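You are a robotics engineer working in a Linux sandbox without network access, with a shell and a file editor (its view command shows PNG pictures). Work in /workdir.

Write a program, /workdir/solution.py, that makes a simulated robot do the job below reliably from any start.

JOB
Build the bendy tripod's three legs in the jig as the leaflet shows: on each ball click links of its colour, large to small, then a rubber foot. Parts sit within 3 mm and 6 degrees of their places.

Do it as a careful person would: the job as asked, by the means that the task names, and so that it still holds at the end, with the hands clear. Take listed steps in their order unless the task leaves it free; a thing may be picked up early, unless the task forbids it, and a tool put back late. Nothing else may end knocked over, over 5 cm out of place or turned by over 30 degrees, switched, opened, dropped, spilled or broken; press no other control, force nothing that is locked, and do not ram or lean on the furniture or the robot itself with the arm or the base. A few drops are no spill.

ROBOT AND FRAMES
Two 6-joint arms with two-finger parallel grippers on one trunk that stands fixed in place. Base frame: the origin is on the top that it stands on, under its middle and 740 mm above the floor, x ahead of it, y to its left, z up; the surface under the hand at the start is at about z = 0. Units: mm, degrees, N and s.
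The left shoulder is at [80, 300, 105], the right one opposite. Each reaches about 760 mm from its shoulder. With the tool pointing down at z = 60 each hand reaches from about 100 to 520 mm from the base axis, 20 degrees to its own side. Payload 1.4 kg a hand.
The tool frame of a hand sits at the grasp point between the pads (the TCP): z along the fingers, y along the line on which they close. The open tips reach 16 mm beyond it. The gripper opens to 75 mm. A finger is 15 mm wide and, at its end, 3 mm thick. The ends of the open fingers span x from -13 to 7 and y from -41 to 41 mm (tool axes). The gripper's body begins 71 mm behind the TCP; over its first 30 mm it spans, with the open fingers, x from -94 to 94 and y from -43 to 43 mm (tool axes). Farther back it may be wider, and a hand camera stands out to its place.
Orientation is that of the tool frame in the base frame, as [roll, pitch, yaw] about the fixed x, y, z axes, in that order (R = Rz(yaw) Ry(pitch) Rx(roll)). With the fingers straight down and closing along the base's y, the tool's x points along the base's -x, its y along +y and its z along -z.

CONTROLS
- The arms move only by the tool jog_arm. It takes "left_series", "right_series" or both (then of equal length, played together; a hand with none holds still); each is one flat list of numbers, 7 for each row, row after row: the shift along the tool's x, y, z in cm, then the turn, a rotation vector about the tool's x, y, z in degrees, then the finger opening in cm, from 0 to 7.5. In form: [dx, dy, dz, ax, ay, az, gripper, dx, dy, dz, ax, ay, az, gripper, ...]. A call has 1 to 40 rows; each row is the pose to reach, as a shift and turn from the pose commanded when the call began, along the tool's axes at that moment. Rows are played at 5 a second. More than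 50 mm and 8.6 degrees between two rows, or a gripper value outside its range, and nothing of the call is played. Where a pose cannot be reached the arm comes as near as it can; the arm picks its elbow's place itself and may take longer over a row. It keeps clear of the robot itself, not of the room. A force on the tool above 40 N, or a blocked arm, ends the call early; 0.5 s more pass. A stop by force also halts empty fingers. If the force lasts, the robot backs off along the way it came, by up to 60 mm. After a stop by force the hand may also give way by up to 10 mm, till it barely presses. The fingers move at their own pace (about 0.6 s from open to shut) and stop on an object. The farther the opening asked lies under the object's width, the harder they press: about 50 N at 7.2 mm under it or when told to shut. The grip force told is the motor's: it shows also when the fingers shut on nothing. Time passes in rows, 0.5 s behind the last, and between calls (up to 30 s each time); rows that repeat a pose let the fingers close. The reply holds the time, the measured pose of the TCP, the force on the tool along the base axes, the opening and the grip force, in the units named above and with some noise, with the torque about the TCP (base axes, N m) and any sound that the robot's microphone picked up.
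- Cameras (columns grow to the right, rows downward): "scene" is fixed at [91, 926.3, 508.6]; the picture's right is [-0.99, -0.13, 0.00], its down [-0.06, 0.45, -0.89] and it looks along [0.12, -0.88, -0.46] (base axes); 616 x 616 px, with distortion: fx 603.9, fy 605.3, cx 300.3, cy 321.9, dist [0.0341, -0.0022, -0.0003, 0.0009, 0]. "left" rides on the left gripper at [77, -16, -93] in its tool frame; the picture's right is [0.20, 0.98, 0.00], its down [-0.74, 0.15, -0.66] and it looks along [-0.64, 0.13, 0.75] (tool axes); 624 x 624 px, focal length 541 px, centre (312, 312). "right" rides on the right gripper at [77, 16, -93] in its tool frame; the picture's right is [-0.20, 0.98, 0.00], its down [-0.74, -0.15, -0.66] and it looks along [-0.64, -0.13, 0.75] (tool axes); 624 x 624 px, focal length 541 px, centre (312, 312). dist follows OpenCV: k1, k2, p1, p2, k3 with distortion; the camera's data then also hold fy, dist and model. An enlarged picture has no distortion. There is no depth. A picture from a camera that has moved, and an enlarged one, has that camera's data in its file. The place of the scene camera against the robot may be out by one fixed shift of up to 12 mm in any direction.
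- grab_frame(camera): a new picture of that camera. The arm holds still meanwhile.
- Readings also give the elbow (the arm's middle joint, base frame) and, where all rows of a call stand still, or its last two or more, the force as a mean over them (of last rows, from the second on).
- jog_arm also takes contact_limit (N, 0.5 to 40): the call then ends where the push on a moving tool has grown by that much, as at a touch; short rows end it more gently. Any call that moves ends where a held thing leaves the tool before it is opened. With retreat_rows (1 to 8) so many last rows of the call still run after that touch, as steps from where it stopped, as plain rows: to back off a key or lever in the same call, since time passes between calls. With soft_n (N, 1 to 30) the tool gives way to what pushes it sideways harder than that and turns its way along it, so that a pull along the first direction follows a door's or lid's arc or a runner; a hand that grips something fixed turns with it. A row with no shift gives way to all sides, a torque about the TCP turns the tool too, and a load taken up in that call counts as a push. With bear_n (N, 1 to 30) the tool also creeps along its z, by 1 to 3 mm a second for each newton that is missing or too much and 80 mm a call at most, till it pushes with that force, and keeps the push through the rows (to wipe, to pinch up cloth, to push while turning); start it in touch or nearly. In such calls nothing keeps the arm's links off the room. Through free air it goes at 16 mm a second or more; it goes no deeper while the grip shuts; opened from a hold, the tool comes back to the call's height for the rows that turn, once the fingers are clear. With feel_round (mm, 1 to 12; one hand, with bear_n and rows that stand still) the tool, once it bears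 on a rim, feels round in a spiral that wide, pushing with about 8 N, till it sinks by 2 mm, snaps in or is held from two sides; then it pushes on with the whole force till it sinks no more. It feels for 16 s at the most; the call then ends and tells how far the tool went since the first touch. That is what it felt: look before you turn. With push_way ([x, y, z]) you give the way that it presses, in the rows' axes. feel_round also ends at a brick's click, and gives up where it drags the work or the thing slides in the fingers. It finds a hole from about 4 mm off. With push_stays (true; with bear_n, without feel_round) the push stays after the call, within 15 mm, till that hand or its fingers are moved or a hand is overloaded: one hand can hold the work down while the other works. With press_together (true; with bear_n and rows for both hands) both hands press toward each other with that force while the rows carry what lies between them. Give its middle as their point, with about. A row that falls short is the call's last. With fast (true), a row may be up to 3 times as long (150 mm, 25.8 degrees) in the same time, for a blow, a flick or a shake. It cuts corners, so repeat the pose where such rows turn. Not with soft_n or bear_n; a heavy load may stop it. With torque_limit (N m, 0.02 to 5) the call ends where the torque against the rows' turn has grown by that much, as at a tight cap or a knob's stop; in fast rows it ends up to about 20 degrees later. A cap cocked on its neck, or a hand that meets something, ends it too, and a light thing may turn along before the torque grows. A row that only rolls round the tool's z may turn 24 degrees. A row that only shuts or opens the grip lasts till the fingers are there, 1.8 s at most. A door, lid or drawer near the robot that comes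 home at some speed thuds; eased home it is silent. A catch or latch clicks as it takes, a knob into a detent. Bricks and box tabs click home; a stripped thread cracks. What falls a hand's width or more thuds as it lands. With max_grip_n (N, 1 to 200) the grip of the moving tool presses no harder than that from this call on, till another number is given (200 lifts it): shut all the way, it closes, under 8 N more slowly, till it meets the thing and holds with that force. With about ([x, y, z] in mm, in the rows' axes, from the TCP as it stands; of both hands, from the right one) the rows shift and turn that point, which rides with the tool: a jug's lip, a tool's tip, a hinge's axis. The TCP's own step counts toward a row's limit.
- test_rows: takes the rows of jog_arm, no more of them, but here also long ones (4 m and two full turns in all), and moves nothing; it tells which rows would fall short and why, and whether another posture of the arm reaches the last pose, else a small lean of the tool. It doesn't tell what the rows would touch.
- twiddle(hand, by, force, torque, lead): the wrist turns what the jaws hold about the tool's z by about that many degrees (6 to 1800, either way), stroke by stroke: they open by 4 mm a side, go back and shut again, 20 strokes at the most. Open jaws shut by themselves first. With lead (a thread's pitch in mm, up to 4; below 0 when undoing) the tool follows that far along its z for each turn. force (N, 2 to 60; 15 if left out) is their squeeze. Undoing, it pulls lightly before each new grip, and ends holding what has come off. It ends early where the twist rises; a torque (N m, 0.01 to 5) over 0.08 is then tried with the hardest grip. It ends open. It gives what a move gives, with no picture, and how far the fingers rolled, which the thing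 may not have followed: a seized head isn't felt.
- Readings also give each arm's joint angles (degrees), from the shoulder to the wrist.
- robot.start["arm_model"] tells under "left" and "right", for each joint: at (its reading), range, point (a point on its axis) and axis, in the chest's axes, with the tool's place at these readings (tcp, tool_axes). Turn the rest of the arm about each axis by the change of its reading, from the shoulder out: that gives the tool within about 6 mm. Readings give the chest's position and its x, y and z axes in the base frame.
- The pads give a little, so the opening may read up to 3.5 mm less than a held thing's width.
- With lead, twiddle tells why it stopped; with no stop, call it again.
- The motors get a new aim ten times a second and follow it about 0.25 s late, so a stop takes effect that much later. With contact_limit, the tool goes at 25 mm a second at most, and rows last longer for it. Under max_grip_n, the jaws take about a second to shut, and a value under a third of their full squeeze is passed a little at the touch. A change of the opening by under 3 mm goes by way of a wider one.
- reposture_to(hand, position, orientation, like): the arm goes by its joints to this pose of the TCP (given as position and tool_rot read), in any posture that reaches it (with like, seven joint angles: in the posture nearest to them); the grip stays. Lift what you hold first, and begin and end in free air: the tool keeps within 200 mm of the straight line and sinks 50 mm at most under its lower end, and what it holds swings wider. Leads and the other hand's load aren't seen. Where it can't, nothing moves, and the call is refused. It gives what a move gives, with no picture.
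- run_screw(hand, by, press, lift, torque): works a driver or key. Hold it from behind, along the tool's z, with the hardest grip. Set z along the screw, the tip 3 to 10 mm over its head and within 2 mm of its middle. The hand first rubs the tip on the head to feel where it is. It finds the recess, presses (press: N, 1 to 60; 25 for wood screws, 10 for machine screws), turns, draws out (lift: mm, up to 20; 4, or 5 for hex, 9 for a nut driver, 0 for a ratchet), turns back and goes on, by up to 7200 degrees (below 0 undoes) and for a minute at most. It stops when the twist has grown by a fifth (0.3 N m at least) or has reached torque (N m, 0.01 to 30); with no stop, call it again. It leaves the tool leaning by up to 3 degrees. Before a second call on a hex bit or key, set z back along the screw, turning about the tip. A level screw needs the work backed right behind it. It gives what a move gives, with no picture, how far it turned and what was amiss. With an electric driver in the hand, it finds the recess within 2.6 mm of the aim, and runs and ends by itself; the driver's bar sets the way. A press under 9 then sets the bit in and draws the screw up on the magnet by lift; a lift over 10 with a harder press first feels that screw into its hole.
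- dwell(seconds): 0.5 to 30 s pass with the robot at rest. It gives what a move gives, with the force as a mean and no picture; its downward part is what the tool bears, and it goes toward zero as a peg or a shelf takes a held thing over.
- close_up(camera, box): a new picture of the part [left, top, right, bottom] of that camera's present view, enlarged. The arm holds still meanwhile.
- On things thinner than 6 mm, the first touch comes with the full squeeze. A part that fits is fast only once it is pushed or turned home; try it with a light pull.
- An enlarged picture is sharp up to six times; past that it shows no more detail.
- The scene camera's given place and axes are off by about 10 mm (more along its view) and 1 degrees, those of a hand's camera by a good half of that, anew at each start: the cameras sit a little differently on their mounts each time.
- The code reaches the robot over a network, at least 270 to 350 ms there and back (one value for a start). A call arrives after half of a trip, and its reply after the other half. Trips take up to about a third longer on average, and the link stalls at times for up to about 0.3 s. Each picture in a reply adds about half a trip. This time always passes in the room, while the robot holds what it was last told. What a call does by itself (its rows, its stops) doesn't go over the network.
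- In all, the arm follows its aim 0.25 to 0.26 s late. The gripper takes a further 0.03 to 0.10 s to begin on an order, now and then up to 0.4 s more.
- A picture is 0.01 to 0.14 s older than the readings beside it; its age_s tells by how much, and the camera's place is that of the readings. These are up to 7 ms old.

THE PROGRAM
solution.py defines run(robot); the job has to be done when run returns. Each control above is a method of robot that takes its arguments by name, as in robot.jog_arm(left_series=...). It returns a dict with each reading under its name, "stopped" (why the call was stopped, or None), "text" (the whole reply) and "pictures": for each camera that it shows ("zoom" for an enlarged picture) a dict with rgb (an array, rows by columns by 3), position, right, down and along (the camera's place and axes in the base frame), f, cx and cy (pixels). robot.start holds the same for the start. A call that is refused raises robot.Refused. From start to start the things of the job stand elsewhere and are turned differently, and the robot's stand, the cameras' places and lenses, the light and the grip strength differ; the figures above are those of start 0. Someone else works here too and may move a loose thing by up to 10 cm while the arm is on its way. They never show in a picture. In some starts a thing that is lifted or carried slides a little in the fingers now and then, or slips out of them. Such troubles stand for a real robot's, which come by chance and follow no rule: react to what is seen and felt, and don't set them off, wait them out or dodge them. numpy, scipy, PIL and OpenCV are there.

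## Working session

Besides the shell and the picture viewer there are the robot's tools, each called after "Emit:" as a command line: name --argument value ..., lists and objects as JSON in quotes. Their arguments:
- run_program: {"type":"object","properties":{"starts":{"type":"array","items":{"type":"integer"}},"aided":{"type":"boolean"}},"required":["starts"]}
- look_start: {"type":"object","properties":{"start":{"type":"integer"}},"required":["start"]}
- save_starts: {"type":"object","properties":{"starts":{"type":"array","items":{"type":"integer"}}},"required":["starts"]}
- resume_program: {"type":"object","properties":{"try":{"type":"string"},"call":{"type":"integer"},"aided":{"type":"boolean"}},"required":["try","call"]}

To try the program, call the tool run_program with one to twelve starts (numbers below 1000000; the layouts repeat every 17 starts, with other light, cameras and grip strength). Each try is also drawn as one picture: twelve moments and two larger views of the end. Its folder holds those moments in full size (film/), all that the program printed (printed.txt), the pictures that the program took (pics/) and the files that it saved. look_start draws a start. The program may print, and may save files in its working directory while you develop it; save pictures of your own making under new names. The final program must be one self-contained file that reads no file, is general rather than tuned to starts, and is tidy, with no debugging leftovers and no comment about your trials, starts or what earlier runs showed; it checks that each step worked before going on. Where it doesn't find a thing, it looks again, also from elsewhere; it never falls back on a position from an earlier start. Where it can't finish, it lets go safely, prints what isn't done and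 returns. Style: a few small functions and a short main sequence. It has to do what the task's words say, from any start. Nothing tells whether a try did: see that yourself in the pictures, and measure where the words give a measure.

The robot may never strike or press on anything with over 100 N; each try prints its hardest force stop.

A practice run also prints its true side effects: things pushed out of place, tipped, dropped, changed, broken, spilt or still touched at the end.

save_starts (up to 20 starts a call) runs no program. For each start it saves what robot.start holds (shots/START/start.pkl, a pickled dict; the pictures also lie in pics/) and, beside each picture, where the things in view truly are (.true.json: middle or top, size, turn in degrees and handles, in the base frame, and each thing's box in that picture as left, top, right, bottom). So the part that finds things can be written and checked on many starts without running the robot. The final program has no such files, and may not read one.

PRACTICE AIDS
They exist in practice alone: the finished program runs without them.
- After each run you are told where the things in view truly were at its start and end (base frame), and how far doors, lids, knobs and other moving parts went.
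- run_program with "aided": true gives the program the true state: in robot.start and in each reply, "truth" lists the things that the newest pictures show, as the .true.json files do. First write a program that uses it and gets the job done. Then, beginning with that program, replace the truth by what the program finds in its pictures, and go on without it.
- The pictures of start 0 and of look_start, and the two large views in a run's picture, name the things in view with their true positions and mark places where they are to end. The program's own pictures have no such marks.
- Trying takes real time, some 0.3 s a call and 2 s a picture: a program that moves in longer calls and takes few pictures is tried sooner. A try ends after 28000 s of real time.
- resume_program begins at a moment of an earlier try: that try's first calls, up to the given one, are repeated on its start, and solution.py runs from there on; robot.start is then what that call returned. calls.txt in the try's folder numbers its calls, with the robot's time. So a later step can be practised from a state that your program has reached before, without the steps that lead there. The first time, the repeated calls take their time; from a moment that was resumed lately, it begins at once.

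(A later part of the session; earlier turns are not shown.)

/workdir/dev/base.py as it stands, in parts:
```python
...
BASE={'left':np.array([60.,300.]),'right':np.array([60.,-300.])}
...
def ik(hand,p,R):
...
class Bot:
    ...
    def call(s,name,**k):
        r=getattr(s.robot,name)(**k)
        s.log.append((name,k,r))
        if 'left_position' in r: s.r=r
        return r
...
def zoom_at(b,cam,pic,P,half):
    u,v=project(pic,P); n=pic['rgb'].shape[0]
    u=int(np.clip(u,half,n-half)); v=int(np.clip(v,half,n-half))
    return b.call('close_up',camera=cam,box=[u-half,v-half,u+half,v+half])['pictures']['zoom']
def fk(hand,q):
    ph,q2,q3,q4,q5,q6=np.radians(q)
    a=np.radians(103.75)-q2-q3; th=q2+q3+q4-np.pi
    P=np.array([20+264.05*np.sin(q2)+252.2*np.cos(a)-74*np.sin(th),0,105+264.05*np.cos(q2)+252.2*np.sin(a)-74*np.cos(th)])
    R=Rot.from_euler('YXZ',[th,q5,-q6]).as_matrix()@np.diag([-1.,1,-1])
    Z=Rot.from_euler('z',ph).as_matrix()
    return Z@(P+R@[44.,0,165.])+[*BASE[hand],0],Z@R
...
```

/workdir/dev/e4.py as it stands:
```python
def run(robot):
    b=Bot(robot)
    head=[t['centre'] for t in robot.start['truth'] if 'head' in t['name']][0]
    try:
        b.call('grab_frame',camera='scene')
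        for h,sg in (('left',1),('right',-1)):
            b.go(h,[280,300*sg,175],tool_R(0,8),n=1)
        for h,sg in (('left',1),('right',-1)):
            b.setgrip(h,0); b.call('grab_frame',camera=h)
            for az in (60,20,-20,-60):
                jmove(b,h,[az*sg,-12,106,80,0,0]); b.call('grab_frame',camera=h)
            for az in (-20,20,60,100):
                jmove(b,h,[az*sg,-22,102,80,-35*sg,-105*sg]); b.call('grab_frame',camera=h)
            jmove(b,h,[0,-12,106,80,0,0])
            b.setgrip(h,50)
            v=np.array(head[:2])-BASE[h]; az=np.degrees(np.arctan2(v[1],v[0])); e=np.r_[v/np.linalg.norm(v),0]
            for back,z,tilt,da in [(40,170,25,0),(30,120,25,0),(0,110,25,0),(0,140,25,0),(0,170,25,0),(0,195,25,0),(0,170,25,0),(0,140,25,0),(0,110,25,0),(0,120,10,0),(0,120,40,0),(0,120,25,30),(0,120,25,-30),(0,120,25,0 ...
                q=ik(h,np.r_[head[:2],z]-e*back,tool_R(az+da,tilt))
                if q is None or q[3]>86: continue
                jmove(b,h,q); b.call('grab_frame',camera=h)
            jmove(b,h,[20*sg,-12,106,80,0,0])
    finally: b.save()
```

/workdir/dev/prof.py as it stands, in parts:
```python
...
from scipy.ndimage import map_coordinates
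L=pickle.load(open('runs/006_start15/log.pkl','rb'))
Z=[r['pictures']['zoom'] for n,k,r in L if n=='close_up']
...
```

View /workdir/pics/a.png

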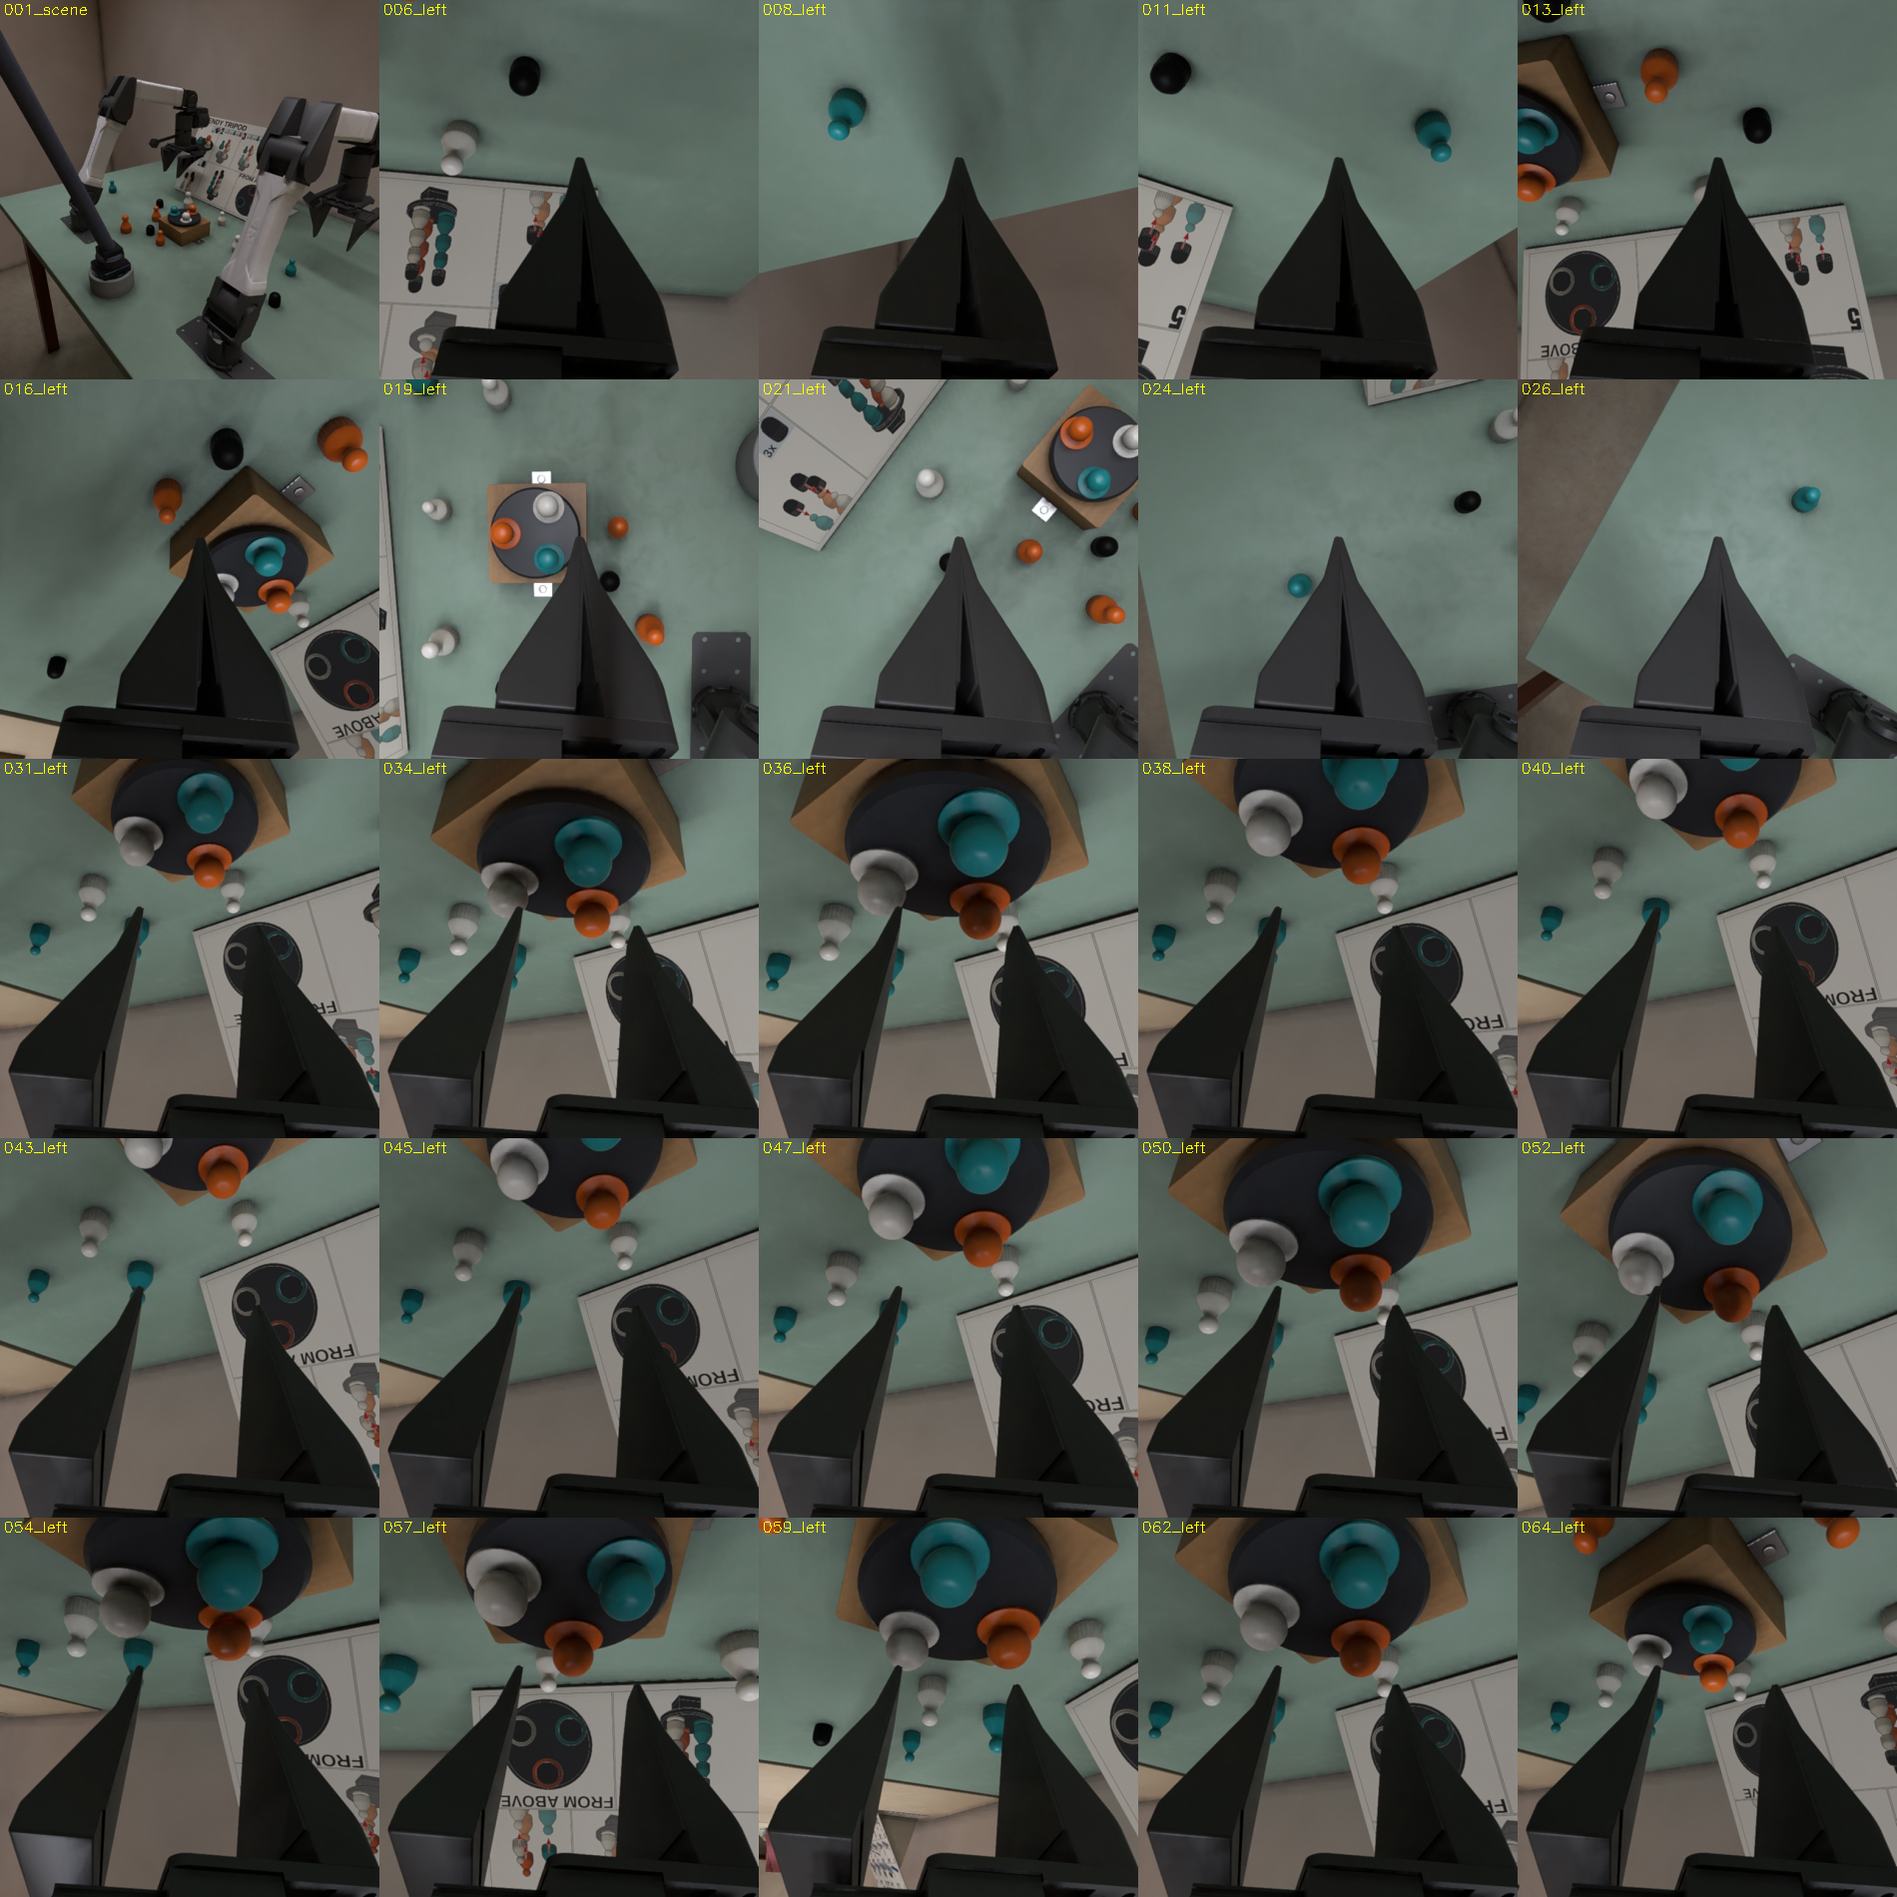

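```bash
cd /workdir; cat > dev/vis.py <<'E'
import numpy as np, cv2
from scipy.spatial.transform import Rotation as Rot
# (radius,height) corners of the body, (radius,height) of the ball
SHAPE={'large':([(15.2,0),(16.2,1.5),(16.2,17),(15,20),(5.5,36.5)],(9.6,45.2)),
 'medium':([(13.2,0),(14.2,1.5),(14.2,16.5),(13,19.3),(4.5,33)],(8.05,40.9)),
 'small':([(11.3,0),(12.3,1.5),(12.3,16.8),(11.2,20),(3.8,31.2)],(6.72,37.2)),
 'foot':([(11.3,0),(12.4,1.5),(12.4,14),(11.5,20.5),(8.7,25),(4.5,28.6),(0.1,29.8)],None),
 'stud':([(16,58),(16,60)],(11.2,71)),
 'disc':([(49,48),(49,56),(46.5,58)],None)}
ANG=np.linspace(0,2*np.pi,72,endpoint=False); CIRC=np.c_[np.cos(ANG),np.sin(ANG)]
def unit(v): v=np.asarray(v,float); return v/np.linalg.norm(v,axis=-1,keepdims=True)
def across(a):
    u=unit(np.cross(a,[1,0,0] if abs(a[0])<.8 else [0,1,0])); return np.array([u,np.cross(a,u)])
class View:
    def __init__(s,pic,table=None):
        s.rgb=pic['rgb']; s.p=np.array(pic['position'],float); s.f=pic['f']; s.c=np.array([pic['cx'],pic['cy']])-.5
        s.R=Rot.from_matrix(np.array([pic['right'],pic['down'],pic['along']]).T).as_matrix()
        g=cv2.GaussianBlur(s.rgb.astype(np.float32),(0,0),.8); L=np.log(g+6)
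        F=np.dstack([L[...,0]-L[...,1],L[...,2]-L[...,1],L.mean(2)])
        m=(F[...,0]<.06)&(F[...,0]>-.3)&(g[...,1]>60)
        if table is None:
            a=np.percentile(F[m][:,0],30); m&=abs(F[...,0]-a)<.03; table=np.median(F[m],0)
        s.table=table; s.F=F=F-table; a,b,l=F[...,0],F[...,1],F[...,2]
        up=lambda x,lo,hi:np.clip((x-lo)/(hi-lo),0,1)
        s.m={'orange':up(a,.6,.85),'teal':up(-a,.15,.4),'white':up(a,.04,.1)*up(-a,-.4,-.28)*up(l,-1.1,-.8)*up(b,-.25,-.12),'black':up(-l,.7,1.1)*up(-abs(a-.1),-.45,-.3)}
        s.m={k:v.astype(np.float32) for k,v in s.m.items()}
        s.E=(np.sqrt(g+6)).astype(np.float32)
    def project(s,P):
        d=(P-s.p)@s.R; return s.c+s.f*d[...,:2]/np.maximum(d[...,2:],1)
def hull(v,P,step):
    uv=v.project(P); i=cv2.convexHull(uv.astype(np.float32),returnPoints=False)[:,0]; i=np.r_[i,i[0]]
    e=np.diff(uv[i],axis=0); L=np.r_[0,np.cumsum(np.hypot(*e.T))]
    t=np.linspace(0,L[-1],int(np.clip(L[-1]/step,12,120)),endpoint=False)+1e-3; k=np.searchsorted(L,t)-1
    X=P[i[k]]+((t-L[k])/(L[k+1]-L[k]))[:,None]*(P[i[k+1]]-P[i[k]])
    return X,unit(e[k][:,::-1]*[1,-1]),uv[i[:-1]].astype(np.float32)
def inside(poly,uv,margin):
    n=unit((np.roll(poly,-1,0)-poly)[:,::-1]*[1,-1]); return ((uv@n.T-(poly*n).sum(1)).max(1))<margin
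def outline(v,kind,base,axis,step=4):
    prof,ball=SHAPE[kind]; ring=CIRC@across(axis)
    pieces=[hull(v,np.vstack([base+axis*h+r*ring for r,h in prof]),step)]
    if ball:
        c=base+axis*ball[1]; d=c-v.p; k=ball[0]**2/(d@d)
        pieces.append(hull(v,c-k*d+ball[0]*np.sqrt(1-k)*CIRC@across(unit(d)),step))
        keep=[~inside(pieces[1-i][2],v.project(pieces[i][0]),2) for i in (0,1)]
    else: keep=[np.ones(len(pieces[0][0]),bool)]
    return np.vstack([p[0][k] for p,k in zip(pieces,keep)]),np.vstack([p[1][k] for p,k in zip(pieces,keep)]),[p[2] for p in pieces]
def edges(v,colour,X,n,reach):
    uv=v.project(X); t=np.arange(-reach-3,reach+3.1,.5)
    g=(uv[:,None]+t[:,None]*n[:,None]).astype(np.float32)
    m=cv2.remap(v.m[colour],g,None,cv2.INTER_LINEAR,borderMode=cv2.BORDER_REPLICATE); E=cv2.remap(v.E,g,None,cv2.INTER_CUBIC,borderMode=cv2.BORDER_REPLICATE)
    gr=np.linalg.norm(E[:,2:]-E[:,:-2],axis=2); gr=np.pad(gr,((0,0),(1,1)))
    sc=np.sqrt(gr[:,6:-6])*np.clip(m[:,:-12]+m[:,2:-10]-m[:,12:]-m[:,10:-2],0,2)*(1-.5*(t[6:-6]/(reach+1))**2)
    sc*=(gr[:,6:-6]>=gr[:,5:-7])&(gr[:,6:-6]>=gr[:,7:-5])
    k=sc.argmax(1)+6; i=np.arange(len(X)); a,b,c=gr[i,k-1],gr[i,k],gr[i,k+1]
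    d=t[k]+.25*(a-c)/np.minimum(a-2*b+c,-1e-6)
    at=uv+d[:,None]*n
    ok=(sc.max(1)>.25)&(at>3).all(1)&(at<v.rgb.shape[0]-4).all(1)
    return at,ok
E
cat > dev/cal.py <<'E'
import sys; sys.path.insert(0,'dev')
from base import *; from vis import *
from scipy.optimize import least_squares
run=sys.argv[1]
L=pickle.load(open(run+'/log.pkl','rb'))
T={}
for n,k,r in L:
    for t in r.get('truth') or []: T[(t['name'],tuple(t['centre']))]=t
up=np.array([0,0,1.]); objs=[]
for (n,c),t in T.items():
    w=n.split(); b=np.array([c[0],c[1],0.])
    if w[-1]=='link': objs.append((w[0],w[1],b))
    if w[-1]=='foot': objs.append(('foot','black',b))
    if w[-1]=='head':
        for col,a in (('orange',90),('teal',210),('white',330)):
            a=np.radians(a+t['yaw']); objs.append(('stud',col,b+32*np.array([np.cos(a),np.sin(a),0])))
def blobs(v):
    out=[]
    for col,m in v.m.items():
        n,lab,st,ce=cv2.connectedComponentsWithStats(cv2.morphologyEx((m>.5).astype(np.uint8),cv2.MORPH_OPEN,np.ones((5,5))))
        out+=[(col,ce[i],st[i,4]) for i in range(1,n) if 200<st[i,4]<40000]
    return out
def moved(v,x,p,R): v.p=p+x[:3]; v.R=Rot.from_rotvec(x[3:]/200).as_matrix()@R
res=[]; ims=[]
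for i,(n,k,r) in enumerate(L):
    if 'left_position' in r: st=r
    if n!='grab_frame' or k['camera']=='scene': continue
    h=k['camera']; v=View(r['pictures'][h]); p0,R0=v.p.copy(),v.R.copy()
    B=blobs(v); C=np.array([b+up*(66 if kd=='stud' else 18) for kd,c,b in objs]); uv=v.project(C); vis=((C-v.p)@v.R[:,2]>30)&(uv>-40).all(1)&(uv<660).all(1)
    best=(-1,None)
    for j in np.flatnonzero(vis):
        for col,ce,ar in B:
            if col==objs[j][1] and np.linalg.norm(ce-uv[j])<80:
                d=ce-uv[j]; s=sum(max([np.exp(-np.sum((c2-uv[m]-d)**2)/500) for cl,c2,a in B if cl==objs[m][1]]+[0]) for m in np.flatnonzero(vis))-np.linalg.norm(d)/200
                if s>best[0]: best=(s,d)
    if best[1] is None: continue
    d=best[1]; x=np.r_[0,0,0,R0@[d[1]/v.f,-d[0]/v.f,0]*200]
    for reach in (25,18,12,8,5,3,3):
        moved(v,x,p0,R0); O=[]
        for j in np.flatnonzero(vis):
            kd,col,b=objs[j]; X,nn,_=outline(v,kd,b,up); at,ok=edges(v,col,X,nn,reach)
            if ok.mean()>.3: O.append((j,X[ok],nn[ok],at[ok]))
        if not O: break
        X,nn,at=[np.vstack([o[q] for o in O]) for q in (1,2,3)]
        def f(x): moved(v,x,p0,R0); return np.r_[((v.project(X)-at)*nn).sum(1),x/10]
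        s=least_squares(f,x,loss='cauchy',f_scale=reach/5); x=s.x
    if not O: continue
    moved(v,x,p0,R0)
    res.append(dict(i=i,h=h,O=O,p0=p0,R0=R0,p=v.p.copy(),R=v.R.copy(),st={a:b for a,b in st.items() if a not in('pictures','truth')}))
    print(i,h,len(O),len(X),x[:3],np.degrees(x[3:]/200),'med',np.median(abs(s.fun)).round(2))
    im=v.rgb[...,::-1].copy()
    for u in v.project(X): cv2.circle(im,tuple(np.round(u).astype(int)),1,(0,255,0),-1)
    ims.append(im)
pickle.dump((objs,res),open(run+'/cal.pkl','wb'))
g=[ims[i] for i in (5,6,10,11,14,20)]
cv2.imwrite('pics/a.png',np.vstack([np.hstack(g[:3]),np.hstack(g[3:])]))
E
python3 dev/cal.py runs/007_start12
```

```text
5 left 2 107 [-15.05  -2.12   0.25] [ 1.65 -0.43 -2.17] med 0.4
7 left 1 58 [  5.04 -12.22   4.26] [-1.48  1.72 -1.02] med 0.16
9 left 2 108 [-12.53 -12.87   3.73] [ 1.68  0.33 -1.24] med 0.43
11 left 6 209 [-11.96   1.17   8.22] [ 2.15  0.21 -1.54] med 0.62
13 left 7 286 [-5.04 10.3   6.96] [ 2.49 -1.16 -1.68] med 0.51
15 left 9 266 [-0.74 -4.15  6.25] [ 1.87 -0.35 -1.56] med 0.54
17 left 8 218 [7.33 1.87 7.18] [ 0.2   1.34 -1.67] med 0.47
19 left 3 89 [ 2.58 -0.61  6.74] [-0.59  0.77 -1.36] med 0.29
21 left 1 32 [ 1.73 -1.87  1.45] [-1.72 -0.06 -0.18] med 0.12
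25 left 7 327 [-10.59   9.63   0.62] [ 2.75 -0.96 -1.09] med 0.68
27 left 7 342 [-10.59   9.25   0.13] [ 2.83 -1.19 -1.38] med 0.71
29 left 7 383 [-12.27  10.07   1.96] [ 3.02 -1.14 -1.08] med 0.84
31 left 6 296 [-12.57   8.81   2.42] [ 2.98 -0.82 -0.97] med 0.58
33 left 6 283 [-11.57   8.9    4.06] [ 3.05 -0.66 -1.11] med 0.71
35 left 5 239 [-8.76  9.74  1.08] [ 2.81 -0.72 -1.35] med 0.35
37 left 6 287 [-11.94   8.8    3.9 ] [ 3.2  -0.92 -1.03] med 0.73
39 left 7 331 [-13.04   9.26   3.2 ] [ 3.04 -0.77 -1.05] med 0.65
41 left 7 382 [-12.76   9.34   2.12] [ 3.12 -1.13 -1.21] med 0.9
43 left 7 344 [-10.7    7.2    7.64] [ 2.83 -0.7  -1.58] med 0.72
45 left 6 361 [-14.66  11.41  -2.62] [ 3.25 -1.41 -0.49] med 0.77
47 left 6 333 [-14.23   2.89   0.44] [ 3.32 -0.73 -1.05] med 0.79
49 left 8 403 [-6.58 14.03  1.89] [ 2.39 -1.31 -1.29] med 0.59
51 left 7 381 [-11.6   10.02   2.75] [ 2.97 -0.82 -0.98] med 0.78
53 left 7 279 [-10.48  10.24  -0.02] [ 2.71 -1.02 -1.12] med 0.58
56 right 1 50 [-7.01  3.58  0.  ] [-0.72 -1.58  1.56] med 0.12
62 right 4 193 [-16.08   0.58  -1.02] [-0.04 -3.21  1.2 ] med 0.46
64 right 10 330 [-11.85  -1.57   2.56] [ 0.98 -1.99  1.14] med 0.52
66 right 7 182 [-8.87  2.32 11.8 ] [ 0.11 -3.21  0.72] med 0.46
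68 right 4 132 [-10.64   3.29  11.15] [-1.79 -2.92  0.67] med 0.28
70 right 2 52 [ -6.76 -14.81   3.59] [-0.12 -0.81  0.67] med 0.15
76 right 8 378 [-12.01  -1.52  -0.04] [ 0.57 -2.05  0.99] med 0.81
78 right 9 479 [-14.13  -2.69  -0.63] [ 0.55 -2.5   1.04] med 0.97
80 right 8 435 [-15.5   -2.35   0.69] [ 0.07 -2.79  1.02] med 0.97
82 right 7 359 [-14.07  -1.67   1.23] [ 0.34 -2.14  1.07] med 0.86
84 right 7 323 [-11.85  -1.54   0.84] [ 0.49 -1.82  1.2 ] med 0.69
86 right 6 227 [-10.78  -1.63   0.11] [ 0.48 -1.75  1.23] med 0.48
88 right 7 332 [-10.52  -1.48   0.47] [ 0.39 -1.69  1.14] med 0.71
90 right 7 351 [-11.7   -2.     0.99] [ 0.37 -1.76  1.  ] med 0.84
92 right 7 382 [-14.98  -2.47   0.2 ] [ 0.35 -2.59  1.09] med 1.1
94 right 7 404 [-14.16  -1.6    0.31] [ 0.69 -2.51  1.24] med 1.16
96 right 7 363 [-11.71  -3.47  -2.68] [ 0.53 -2.09  0.78] med 0.71
98 right 8 441 [-6.66 -4.45  2.6 ] [ 0.33 -2.09  1.14] med 0.94
100 right 7 419 [-15.87   0.78  -2.4 ] [ 0.82 -2.22  1.18] med 0.92
102 right 8 393 [-14.3   -2.     0.32] [ 0.39 -2.29  1.1 ] med 1.1
104 right 9 421 [-13.18  -2.28  -0.97] [ 0.66 -2.32  1.05] med 0.81
```

View /workdir/pics/a.png

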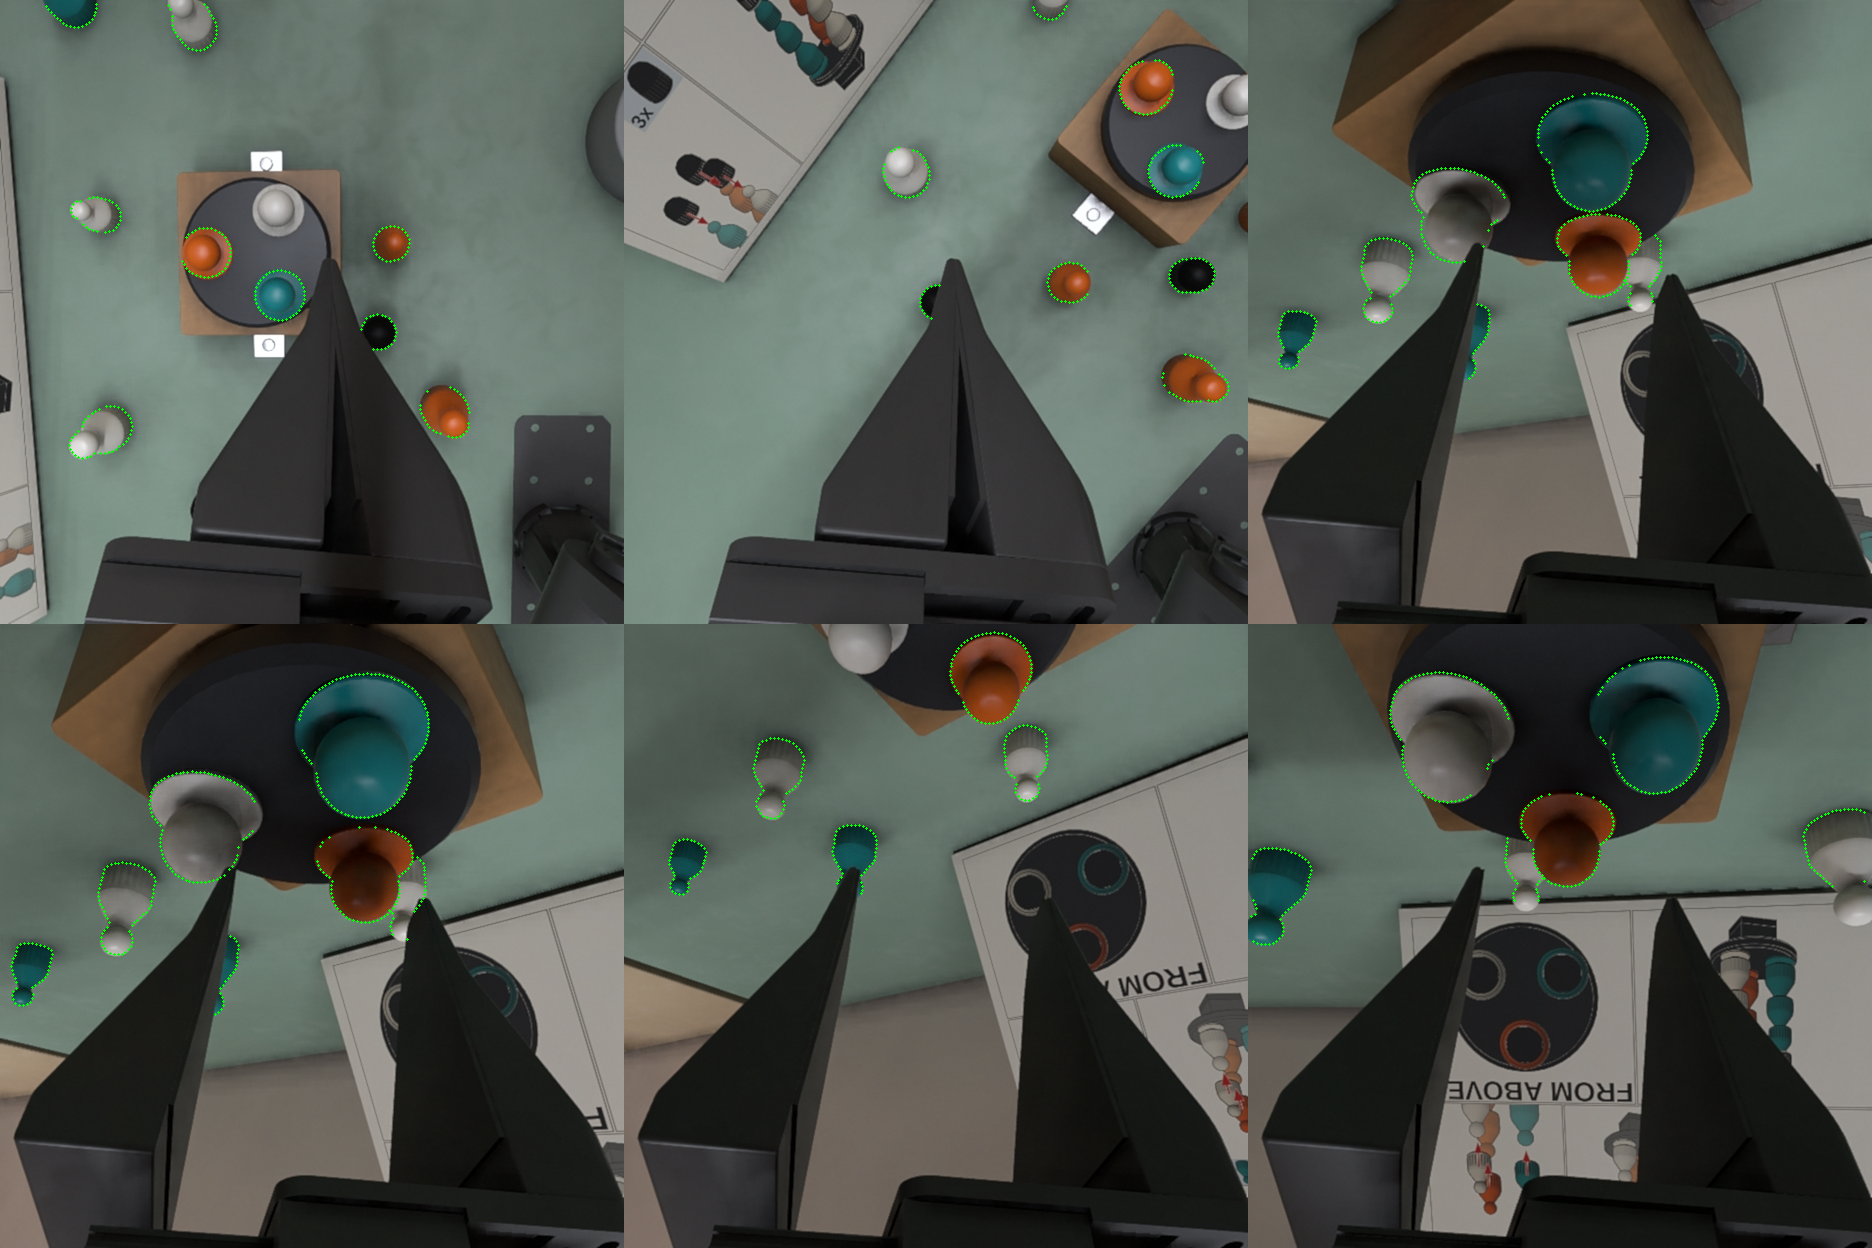

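```bash
cd /workdir; cat > dev/ba.py <<'E'
import sys; sys.path.insert(0,'dev')
from base import *; import vis; from vis import *
import scipy.sparse as sp, scipy.sparse.linalg as spl
run=sys.argv[1]
objs,res=pickle.load(open(run+'/cal.pkl','rb')); L=pickle.load(open(run+'/log.pkl','rb'))
res=[r for r in res if len(r['O'])>=3]; up=np.array([0,0,1.])
V=[View(L[r['i']][2]['pictures'][r['h']]) for r in res]
for v,r in zip(V,res): v.p,v.R=r['p'],r['R']
B0=np.array([o[2] for o in objs]); B=B0.copy()
names=[]; 
for k,(prof,ball) in SHAPE.items():
    if k=='disc': continue
    names+=[(k,i,j) for i in range(len(prof)+(ball is not None)) for j in (0,1)]
S={k:np.array(list(p)+([b] if b else []),float) for k,(p,b) in SHAPE.items()}; S0={k:v.copy() for k,v in S.items()}
def setshape():
    for k in S: SHAPE[k]=(S[k][:-1],S[k][-1]) if SHAPE[k][1] is not None else (S[k],None)
def pts(v,kind,b,pc):
    prof,ball=SHAPE[kind]
    if pc==0: return np.vstack([b+up*h+r*np.c_[CIRC,0*ANG] for r,h in prof])
    c=b+up*ball[1]; d=c-v.p; k=ball[0]**2/(d@d); return c-k*d+ball[0]*np.sqrt(1-k)*CIRC@across(unit(d))
def resid(v,kind,b,pc,n,at): return (v.project(pts(v,kind,b,pc))@n.T).max(0)-(n*at).sum(1)
SHAPE={k:v for k,v in SHAPE.items()}; vis.SHAPE=SHAPE
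nv=len(V)*6; no=len(B)*2; N=nv+no+len(names)+3
bias=0
for it in range(7):
    for k in S: SHAPE[k]=([tuple(x) for x in S[k][:-1]],tuple(S[k][-1])) if SHAPE[k][1] is not None else ([tuple(x) for x in S[k]],None)
    H=np.zeros((N,N)); g=np.zeros(N); allr={}
    for iv,(v,r) in enumerate(zip(V,res)):
        C=B+up*25; uv=v.project(C); r['O']=[]
        for j in np.flatnonzero(((C-v.p)@v.R[:,2]>30)&(uv>-90).all(1)&(uv<710).all(1)):
            kd,col,_=objs[j]; X,n,_=outline(v,kd,B[j],up); at,ok=edges(v,col,X,n,4 if it<3 else 2.5)
            if ok.mean()<.3: continue
            r['O'].append((j,X[ok],n[ok],at[ok]))
            isb=abs(np.linalg.norm(X-B[j]-up*SHAPE[kd][1][1],axis=1)-SHAPE[kd][1][0])<.03 if SHAPE[kd][1] else np.zeros(len(X),bool)
            for pc in (0,1):
                m=ok&(isb==pc)
                if m.sum()<3: continue
                f=lambda b=B[j]:resid(v,kd,b,pc,n[m],at[m]); r0=f(); J=[];I=[]
                p,R=v.p,v.R
                for a in range(6):
                    e=np.zeros(6); e[a]=.01; v.p=p+e[:3]; v.R=Rot.from_rotvec(e[3:]/200).as_matrix()@R; J.append((f()-r0)/.01); I.append(iv*6+a)
                v.p,v.R=p,R
                for a in range(2): J.append((f(B[j]+np.eye(3)[a]*.01)-r0)/.01); I.append(nv+2*j+a)
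                keep=SHAPE[kd]
                for q,(k,a,c) in enumerate(names):
                    if k!=kd: continue
                    s=S[k].copy(); s[a,c]+=.01; SHAPE[k]=(s[:-1],tuple(s[-1])) if keep[1] else (s,None)
                    J.append((f()-r0)/.01); I.append(nv+no+q)
                SHAPE[kd]=keep
                v.f+=.1; J.append((f()-r0)/.1); v.f-=.1; I.append(N-3+(r['h']=='right'))
                J.append(np.ones(len(r0))); I.append(N-1); r0=r0+bias
                J=np.array(J).T; w=1/(1+(r0/(1.5 if it<2 else .4))**2)/.3**2
                H[np.ix_(I,I)]+=J.T@(J*w[:,None]); g[I]+=J.T@(w*r0); allr.setdefault((kd,col,pc),[]).append(r0)
    x0=np.r_[np.zeros(nv),(B-B0)[:,:2].ravel(),[S[k][a,c]-S0[k][a,c] for k,a,c in names],0,0,0]
    sg=np.r_[np.full(nv,20),[.3 if o[0]!='stud' else 2 for o in objs for _ in (0,1)],[.01 if (a==0 and c==1 and k!='stud') else .4 for k,a,c in names],3,3,1]
    dx=-np.linalg.solve(H+np.diag(1/sg**2),g+x0/sg**2)
    for iv,v in enumerate(V): v.p=v.p+dx[6*iv:6*iv+3]; v.R=Rot.from_rotvec(dx[6*iv+3:6*iv+6]/200).as_matrix()@v.R; v.f+=dx[N-3+(res[iv]['h']=='right')]
    B[:,:2]+=dx[nv:nv+no].reshape(-1,2); bias+=dx[-1]
    for q,(k,a,c) in enumerate(names): S[k][a,c]+=dx[nv+no+q]
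print('bias',bias,'f',V[0].f,V[-1].f)
for k in S: print(k,S[k].round(2).tolist())
st=np.array([b for b,o in zip(B,objs) if o[0]=='stud']); print(st.mean(0),np.linalg.norm(st-st.mean(0),axis=1), np.abs(B-B0).max(1))
print({k:(round(float(np.median(np.concatenate(v))),2),round(float(np.median(abs(np.concatenate(v)))),2)) for k,v in allr.items()})
for v,r in zip(V,res): r['p'],r['R']=v.p,v.R
pickle.dump((objs,res,B),open(run+'/ba.pkl','wb'))
E
python3 dev/ba.py runs/007_start12; python3 dev/cal.py runs/007_start1 > /dev/null;  python3 dev/ba.py runs/007_start1
```

```text
bias -0.49740164411360105 f 538.2251893430422 542.1236448750858
large [[16.66, 0.0], [16.2, 1.5], [17.09, 15.35], [15.67, 20.68], [5.82, 36.7], [10.02, 45.27]]
medium [[14.09, -0.0], [14.94, 1.9], [14.75, 16.19], [13.79, 19.49], [5.32, 33.5], [8.48, 41.51]]
small [[11.84, -0.01], [12.73, 0.93], [12.84, 15.84], [11.86, 20.02], [4.22, 31.49], [7.09, 37.46]]
foot [[12.19, 0.0], [12.78, 2.56], [12.88, 13.62], [11.83, 22.0], [8.96, 26.78], [4.88, 29.38], [0.1, 29.8]]
stud [[16.28, 57.91], [16.73, 60.08], [11.61, 71.12]]
disc [[49.0, 48.0], [49.0, 56.0], [46.5, 58.0]]
[279.2   80.06   0.  ] [30.91 31.03 31.02] [0.18 0.34 0.38 0.48 0.56 0.33 0.4  0.56 0.43 0.85 0.58 0.89 0.78 0.84 0.39]
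{('medium', 'orange', 0): (0.03, 0.18), ('medium', 'orange', 1): (0.08, 0.15), ('foot', 'black', 0): (-0.05, 0.17), ('large', 'white', 0): (-0.26, 0.36), ('small', 'white', 0): (-0.32, 0.5), ('small', 'white', 1): (-0.14, 0.32), ('stud', 'orange', 0): (-0.05, 0.28), ('stud', 'orange', 1): (0.26, 0.31), ('stud', 'teal', 0): (-0.03, 0.36), ('stud', 'teal', 1): (-0.05, 0.21), ('small', 'orange', 0): (0.1, 0.4), ('small', 'orange', 1): (0.17, 0.23), ('stud', 'white', 0): (-0.04, 0.38), ('large', 'orange', 0): (0.14, 0.26), ('large', 'orange', 1): (0.03, 0.14), ('large', 'white', 1): (-0.33, 0.36), ('medium', 'white', 0): (-0.45, 0.65), ('large', 'teal', 0): (0.09, 0.21), ('medium', 'teal', 0): (-0.19, 0.23), ('small', 'teal', 0): (0.01, 0.14), ('small', 'teal', 1): (0.17, 0.2), ('medium', 'white', 1): (-0.25, 0.3), ('stud', 'white', 1): (-0.15, 0.24), ('large', 'teal', 1): (0.1, 0.15), ('medium', 'teal', 1): (-0.05, 0.1)}
bias -0.650878613552296 f 537.5268010266803 540.0243016925426
large [[15.75, -0.0], [16.75, 1.71], [16.74, 16.67], [15.33, 20.71], [5.99, 36.79], [9.91, 45.82]]
medium [[14.1, -0.0], [14.69, 0.64], [14.85, 15.61], [13.84, 19.29], [5.2, 33.43], [8.51, 41.33]]
small [[11.3, 0.0], [12.81, 0.76], [12.88, 16.32], [11.8, 20.18], [4.19, 31.47], [7.19, 37.1]]
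foot [[11.96, 0.0], [12.64, 1.62], [12.77, 13.22], [11.65, 21.95], [8.96, 26.63], [4.62, 29.36], [0.1, 29.8]]
stud [[16.08, 57.26], [16.8, 59.49], [11.52, 70.68]]
disc [[49.0, 48.0], [49.0, 56.0], [46.5, 58.0]]
[279.05 -19.97   0.  ] [30.88 30.97 30.93] [0.33 0.09 0.28 0.29 0.   0.36 0.66 0.55 0.56 0.34 0.41 0.38 1.07 0.85 0.92]
{('large', 'orange', 0): (-0.09, 0.16), ('large', 'orange', 1): (0.01, 0.12), ('medium', 'white', 0): (-0.62, 0.75), ('medium', 'white', 1): (-0.19, 0.31), ('foot', 'black', 0): (-0.08, 0.19), ('small', 'orange', 0): (0.27, 0.31), ('small', 'orange', 1): (0.42, 0.42), ('medium', 'teal', 0): (-0.11, 0.29), ('medium', 'teal', 1): (0.09, 0.38), ('small', 'teal', 0): (0.09, 0.26), ('small', 'teal', 1): (0.16, 0.32), ('large', 'white', 0): (-0.29, 0.61), ('large', 'white', 1): (-0.08, 0.3), ('small', 'white', 0): (-0.18, 0.34), ('small', 'white', 1): (-0.04, 0.18), ('stud', 'orange', 0): (-0.08, 0.38), ('stud', 'orange', 1): (0.23, 0.32), ('stud', 'teal', 0): (0.03, 0.37), ('medium', 'orange', 0): (-0.01, 0.19), ('stud', 'teal', 1): (-0.0, 0.22), ('stud', 'white', 0): (-0.05, 0.39), ('stud', 'white', 1): (-0.45, 0.52), ('medium', 'orange', 1): (0.17, 0.21)}
```

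```bash
cd /workdir; cat > dev/jm.py <<'E'
import sys; sys.path.insert(0,'dev')
from base import *
from scipy.optimize import least_squares
def torque(q):
    ph,q2,q3,q4,q5,q6=np.radians(q); a=np.radians(103.75)-q2-q3; th=q2+q3+q4-np.pi
    return np.array([np.sin(q2),np.cos(a),np.sin(th),np.sin(q5)*np.cos(th),np.cos(q5)*np.sin(th)])
for run in sys.argv[1:]:
  objs,res,B=pickle.load(open(run+'/ba.pkl','rb'))
  for h in BASE:
    D=[]
    for r in res:
        if r['h']!=h or len(r['O'])<5: continue
        p=np.array(r['st'][h+'_position']); R=Rot.from_euler('xyz',r['st'][h+'_tool_rot'],degrees=True).as_matrix(); q=ik(h,p,R)
        X=np.vstack([o[1][::12] for o in r['O']]); d=(X-r['p'])@r['R']
        D.append((q,R.T@(r['p0']-p),R.T@r['R0'],X,d[:,:2]/d[:,2:],r))
    def cam(x,q,mp,mR,mode):
        dq=x[:6].copy(); t=torque(q)
        if mode>0: dq[1]+=x[12]*t[0]+x[13]*t[1]; dq[2]+=x[14]*t[1]; dq[3]+=x[15]*t[2]; dq[4]+=x[16]*t[3]
        if mode>1: dq+=x[17:23]*(q-[0,0,100,60,0,0])/57.3
        p,R=fk(h,q+dq); return p+R@(mp+x[6:9]),R@Rot.from_rotvec(x[9:12],degrees=True).as_matrix()@mR
    for mode in (0,1,2):
        def f(x):
            o=[]
            for q,mp,mR,X,uv,r in D:
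                p,R=cam(x,q,mp,mR,mode); d=(X-p)@R; o.append((d[:,:2]/d[:,2:]-uv).ravel()*541/np.sqrt(len(X)))
            return np.r_[np.concatenate(o),x/np.r_[[3]*6,[5]*3,[.7]*3,[2]*11]*.3]
        s=least_squares(f,np.zeros(23)); x=s.x
        E=np.array([np.r_[r['p']-cam(x,q,mp,mR,mode)[0],Rot.from_matrix(r['R']@cam(x,q,mp,mR,mode)[1].T).as_rotvec(degrees=True)] for q,mp,mR,X,uv,r in D])
        print(run[-7:],h,mode,'px',np.sqrt(2*s.cost/len(D)).round(2),'rms',E.std(0),x[:(12,17,23)[mode]])
    if h=='right':
        for e,d in zip(E,D): print(d[5]['i'],d[0].round(),e)
E
python3 dev/jm.py runs/007_start12 runs/007_start1
```

```text
start12 left 0 px 2.84 rms [0.76 1.35 0.68 0.14 0.14 0.13] [ -0.15   0.82   0.08   0.53   1.3    1.39   9.1   -5.06 -11.12  -0.49   0.32   0.28]
start12 left 1 px 2.33 rms [1.05 1.05 1.03 0.12 0.18 0.14] [-0.24  0.83  0.34  1.15  1.79  0.75 11.89 -3.77 -9.56 -0.07 -0.29  0.89 -0.59  0.69 -1.25 -0.27  1.41]
start12 left 2 px 2.07 rms [0.69 0.67 0.66 0.11 0.14 0.22] [-0.97  2.46 -1.26  0.6   1.97  0.75 10.12 -3.6  -9.79  0.06  0.03  0.82 -0.18 -1.5   1.04 -0.5  -0.04 -0.8  -0.33 -0.15 -0.12  0.67  0.29]
start12 right 0 px 2.25 rms [3.08 1.19 0.5  0.25 0.4  0.19] [ 0.79  0.26 -0.02 -1.39 -0.68 -0.66 10.34  6.98 -8.72  0.34 -0.36 -0.28]
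start12 right 1 px 1.88 rms [1.75 0.81 0.62 0.14 0.2  0.19] [ 0.96  0.43 -2.23 -1.82 -0.82 -0.91  8.47  6.88 -6.21  0.29 -0.05  0.12  0.74 -1.21  2.84 -0.87 -0.51]
start12 right 2 px 1.69 rms [1.92 0.73 0.7  0.15 0.25 0.12] [-0.46 -1.61  1.   -1.56 -0.55 -0.82  8.72  6.7  -4.88  0.59  0.03 -0.04  2.52  0.59 -0.45 -0.57  1.08  1.32 -1.43  0.16 -0.24 -1.04  0.  ]
64 [ 60. -12. 106.  80.  -0.   0.] [-1.81  2.46  2.5  -0.29  0.25 -0.41]
66 [ 20. -22. 102.  80.  35. 105.] [-8.47  0.63  0.27 -0.1  -1.07 -0.17]
76 [60. 15. 78. 62.  0.  0.] [-0.68  0.49 -0.17 -0.07 -0.15 -0.11]
78 [60. 16. 87. 51. -0.  0.] [-0.5   0.31 -0.02  0.01 -0.1  -0.03]
80 [60. 24. 82. 51.  0.  0.] [-0.38 -0.01 -0.29  0.03 -0.19  0.04]
82 [60. 24. 73. 58. -0.  0.] [-0.93  0.31 -0.07 -0.03 -0.14  0.06]
84 [60. 25. 65. 65.  0. -0.] [-1.59  0.5   0.37 -0.03 -0.21 -0.  ]
86 [60. 28. 55. 73.  0. -0.] [-0.68  0.62 -0.07 -0.1  -0.09 -0.02]
88 [60. 26. 63. 66. -0. -0.] [-0.36  0.3  -0.19 -0.1  -0.12 -0.09]
90 [60. 24. 73. 58. -0. -0.] [-0.13 -0.03 -0.29 -0.06 -0.12 -0.1 ]
92 [60. 23. 81. 50. -0. -0.] [-0.64  0.19 -0.36  0.   -0.28  0.09]
94 [60. 41. 49. 79. -0.  0.] [-0.23 -0.34  0.1   0.05 -0.09 -0.19]
96 [ 60.  11. 100.  29.   0.   0.] [ 0.43 -0.58 -0.28 -0.04 -0.2   0.01]
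98 [ 58.  25.  76.  57.  13. -29.] [ 0.07  1.04  0.73 -0.4  -0.24  0.02]
100 [ 62.  26.  75.  58. -12.  29.] [-0.58 -0.93 -0.87  0.33 -0.3  -0.14]
102 [60. 24. 79. 53. -1.  1.] [-0.82  0.08 -0.42  0.   -0.22  0.05]
104 [60.  6. 94. 55.  0. -0.] [-0.86  1.07  0.01 -0.13 -0.1  -0.02]
_start1 left 0 px 2.21 rms [2.09 1.14 0.35 0.13 0.25 0.29] [ -0.65   0.42   0.62  -1.21   1.54   1.33 -10.97  -6.43   0.41  -0.73   0.66   0.13]
_start1 left 1 px 2.05 rms [1.44 0.97 0.63 0.12 0.23 0.27] [ -0.68   0.01   0.77  -1.07   1.67   1.26 -10.92  -6.35   4.19  -0.62   0.68   0.19   0.28  -0.06  -0.4   -1.08  -0.26]
_start1 left 2 px 1.99 rms [1.66 0.86 0.81 0.13 0.3  0.2 ] [ -1.21   0.34  -0.18  -1.21   1.67   1.32 -11.39  -6.91   4.42  -0.64   0.74   0.22  -1.12  -0.58   0.75  -1.16   0.46  -0.61   1.35  -0.07  -0.06  -1.05   0.46]
_start1 right 0 px 2.48 rms [1.65 2.71 0.91 0.35 0.16 0.24] [ 1.15  0.79  0.43 -0.63 -2.76 -3.63  2.45 -2.37 -2.83  0.66  0.41  0.69]
_start1 right 1 px 1.99 rms [2.47 1.62 0.97 0.18 0.32 0.14] [ 1.23 -2.28  1.28  0.51 -3.24 -3.17  5.82 -2.64  1.75  0.31 -0.22  0.23 -0.82  3.66 -2.41 -0.68  0.62]
_start1 right 2 px 1.43 rms [2.29 0.77 0.75 0.15 0.31 0.24] [ 2.19  0.56 -1.09 -0.15 -3.28 -3.33  4.13 -1.4   2.21  0.24  0.06  0.1  -0.2   0.13  0.64 -1.42  0.55 -1.28 -0.06  0.16  0.32 -0.96  0.56]
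64 [ 60. -12. 106.  80.  -0.   0.] [-0.75  0.81 -0.01 -0.17 -0.11 -0.14]
66 [ 20. -22. 103.  80.  35. 105.] [-5.47 -1.6  -1.22  0.21 -0.93  0.15]
68 [-20. -22. 102.  80.  35. 105.] [-8.46  2.48  1.18 -0.39 -1.07 -0.89]
76 [52. -3. 99. 60. -0. -0.] [-0.47  0.02 -0.88  0.15 -0.16 -0.  ]
78 [ 52.  -2. 108.  48.  -0.   0.] [ 0.87  0.1  -0.68  0.09 -0.07 -0.01]
80 [ 52.   5. 105.  46.  -0.  -0.] [-0.19  0.03 -0.32 -0.05 -0.21  0.11]
82 [52.  5. 97. 53.  0. -0.] [-0.26  0.09 -0.28  0.   -0.1   0.08]
84 [52.  6. 90. 60.  0. -0.] [-0.62  0.22 -0.27 -0.   -0.12  0.11]
86 [52.  7. 82. 66.  0. -0.] [-0.21  0.26 -0.12 -0.03 -0.09  0.01]
88 [52.  6. 90. 60. -0.  0.] [ 0.23 -0.35 -0.31 -0.03 -0.04 -0.09]
90 [52.  5. 97. 53.  0.  0.] [ 0.4  -0.15 -0.11 -0.04 -0.05  0.  ]
92 [ 52.   5. 104.  46.  -0.   0.] [-0.33  0.02 -0.04 -0.02 -0.17  0.1 ]
94 [52. 19. 84. 68. -0.  0.] [ 0.11  0.34  1.04 -0.23  0.13 -0.13]
96 [ 52.  -7. 119.  29.  -0.   0.] [ 0.09 -0.22 -1.13  0.14 -0.37  0.16]
98 [ 50.   6. 100.  52.  13. -30.] [-0.37  0.17  0.12  0.09  0.08 -0.24]
102 [ 53.   5. 102.  48.  -1.   1.] [-0.41  0.07 -0.2  -0.08 -0.17  0.09]
104 [ 51. -13. 111.  56.   0.  -0.] [-0.08  0.89 -2.06  0.23 -0.22  0.13]
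```

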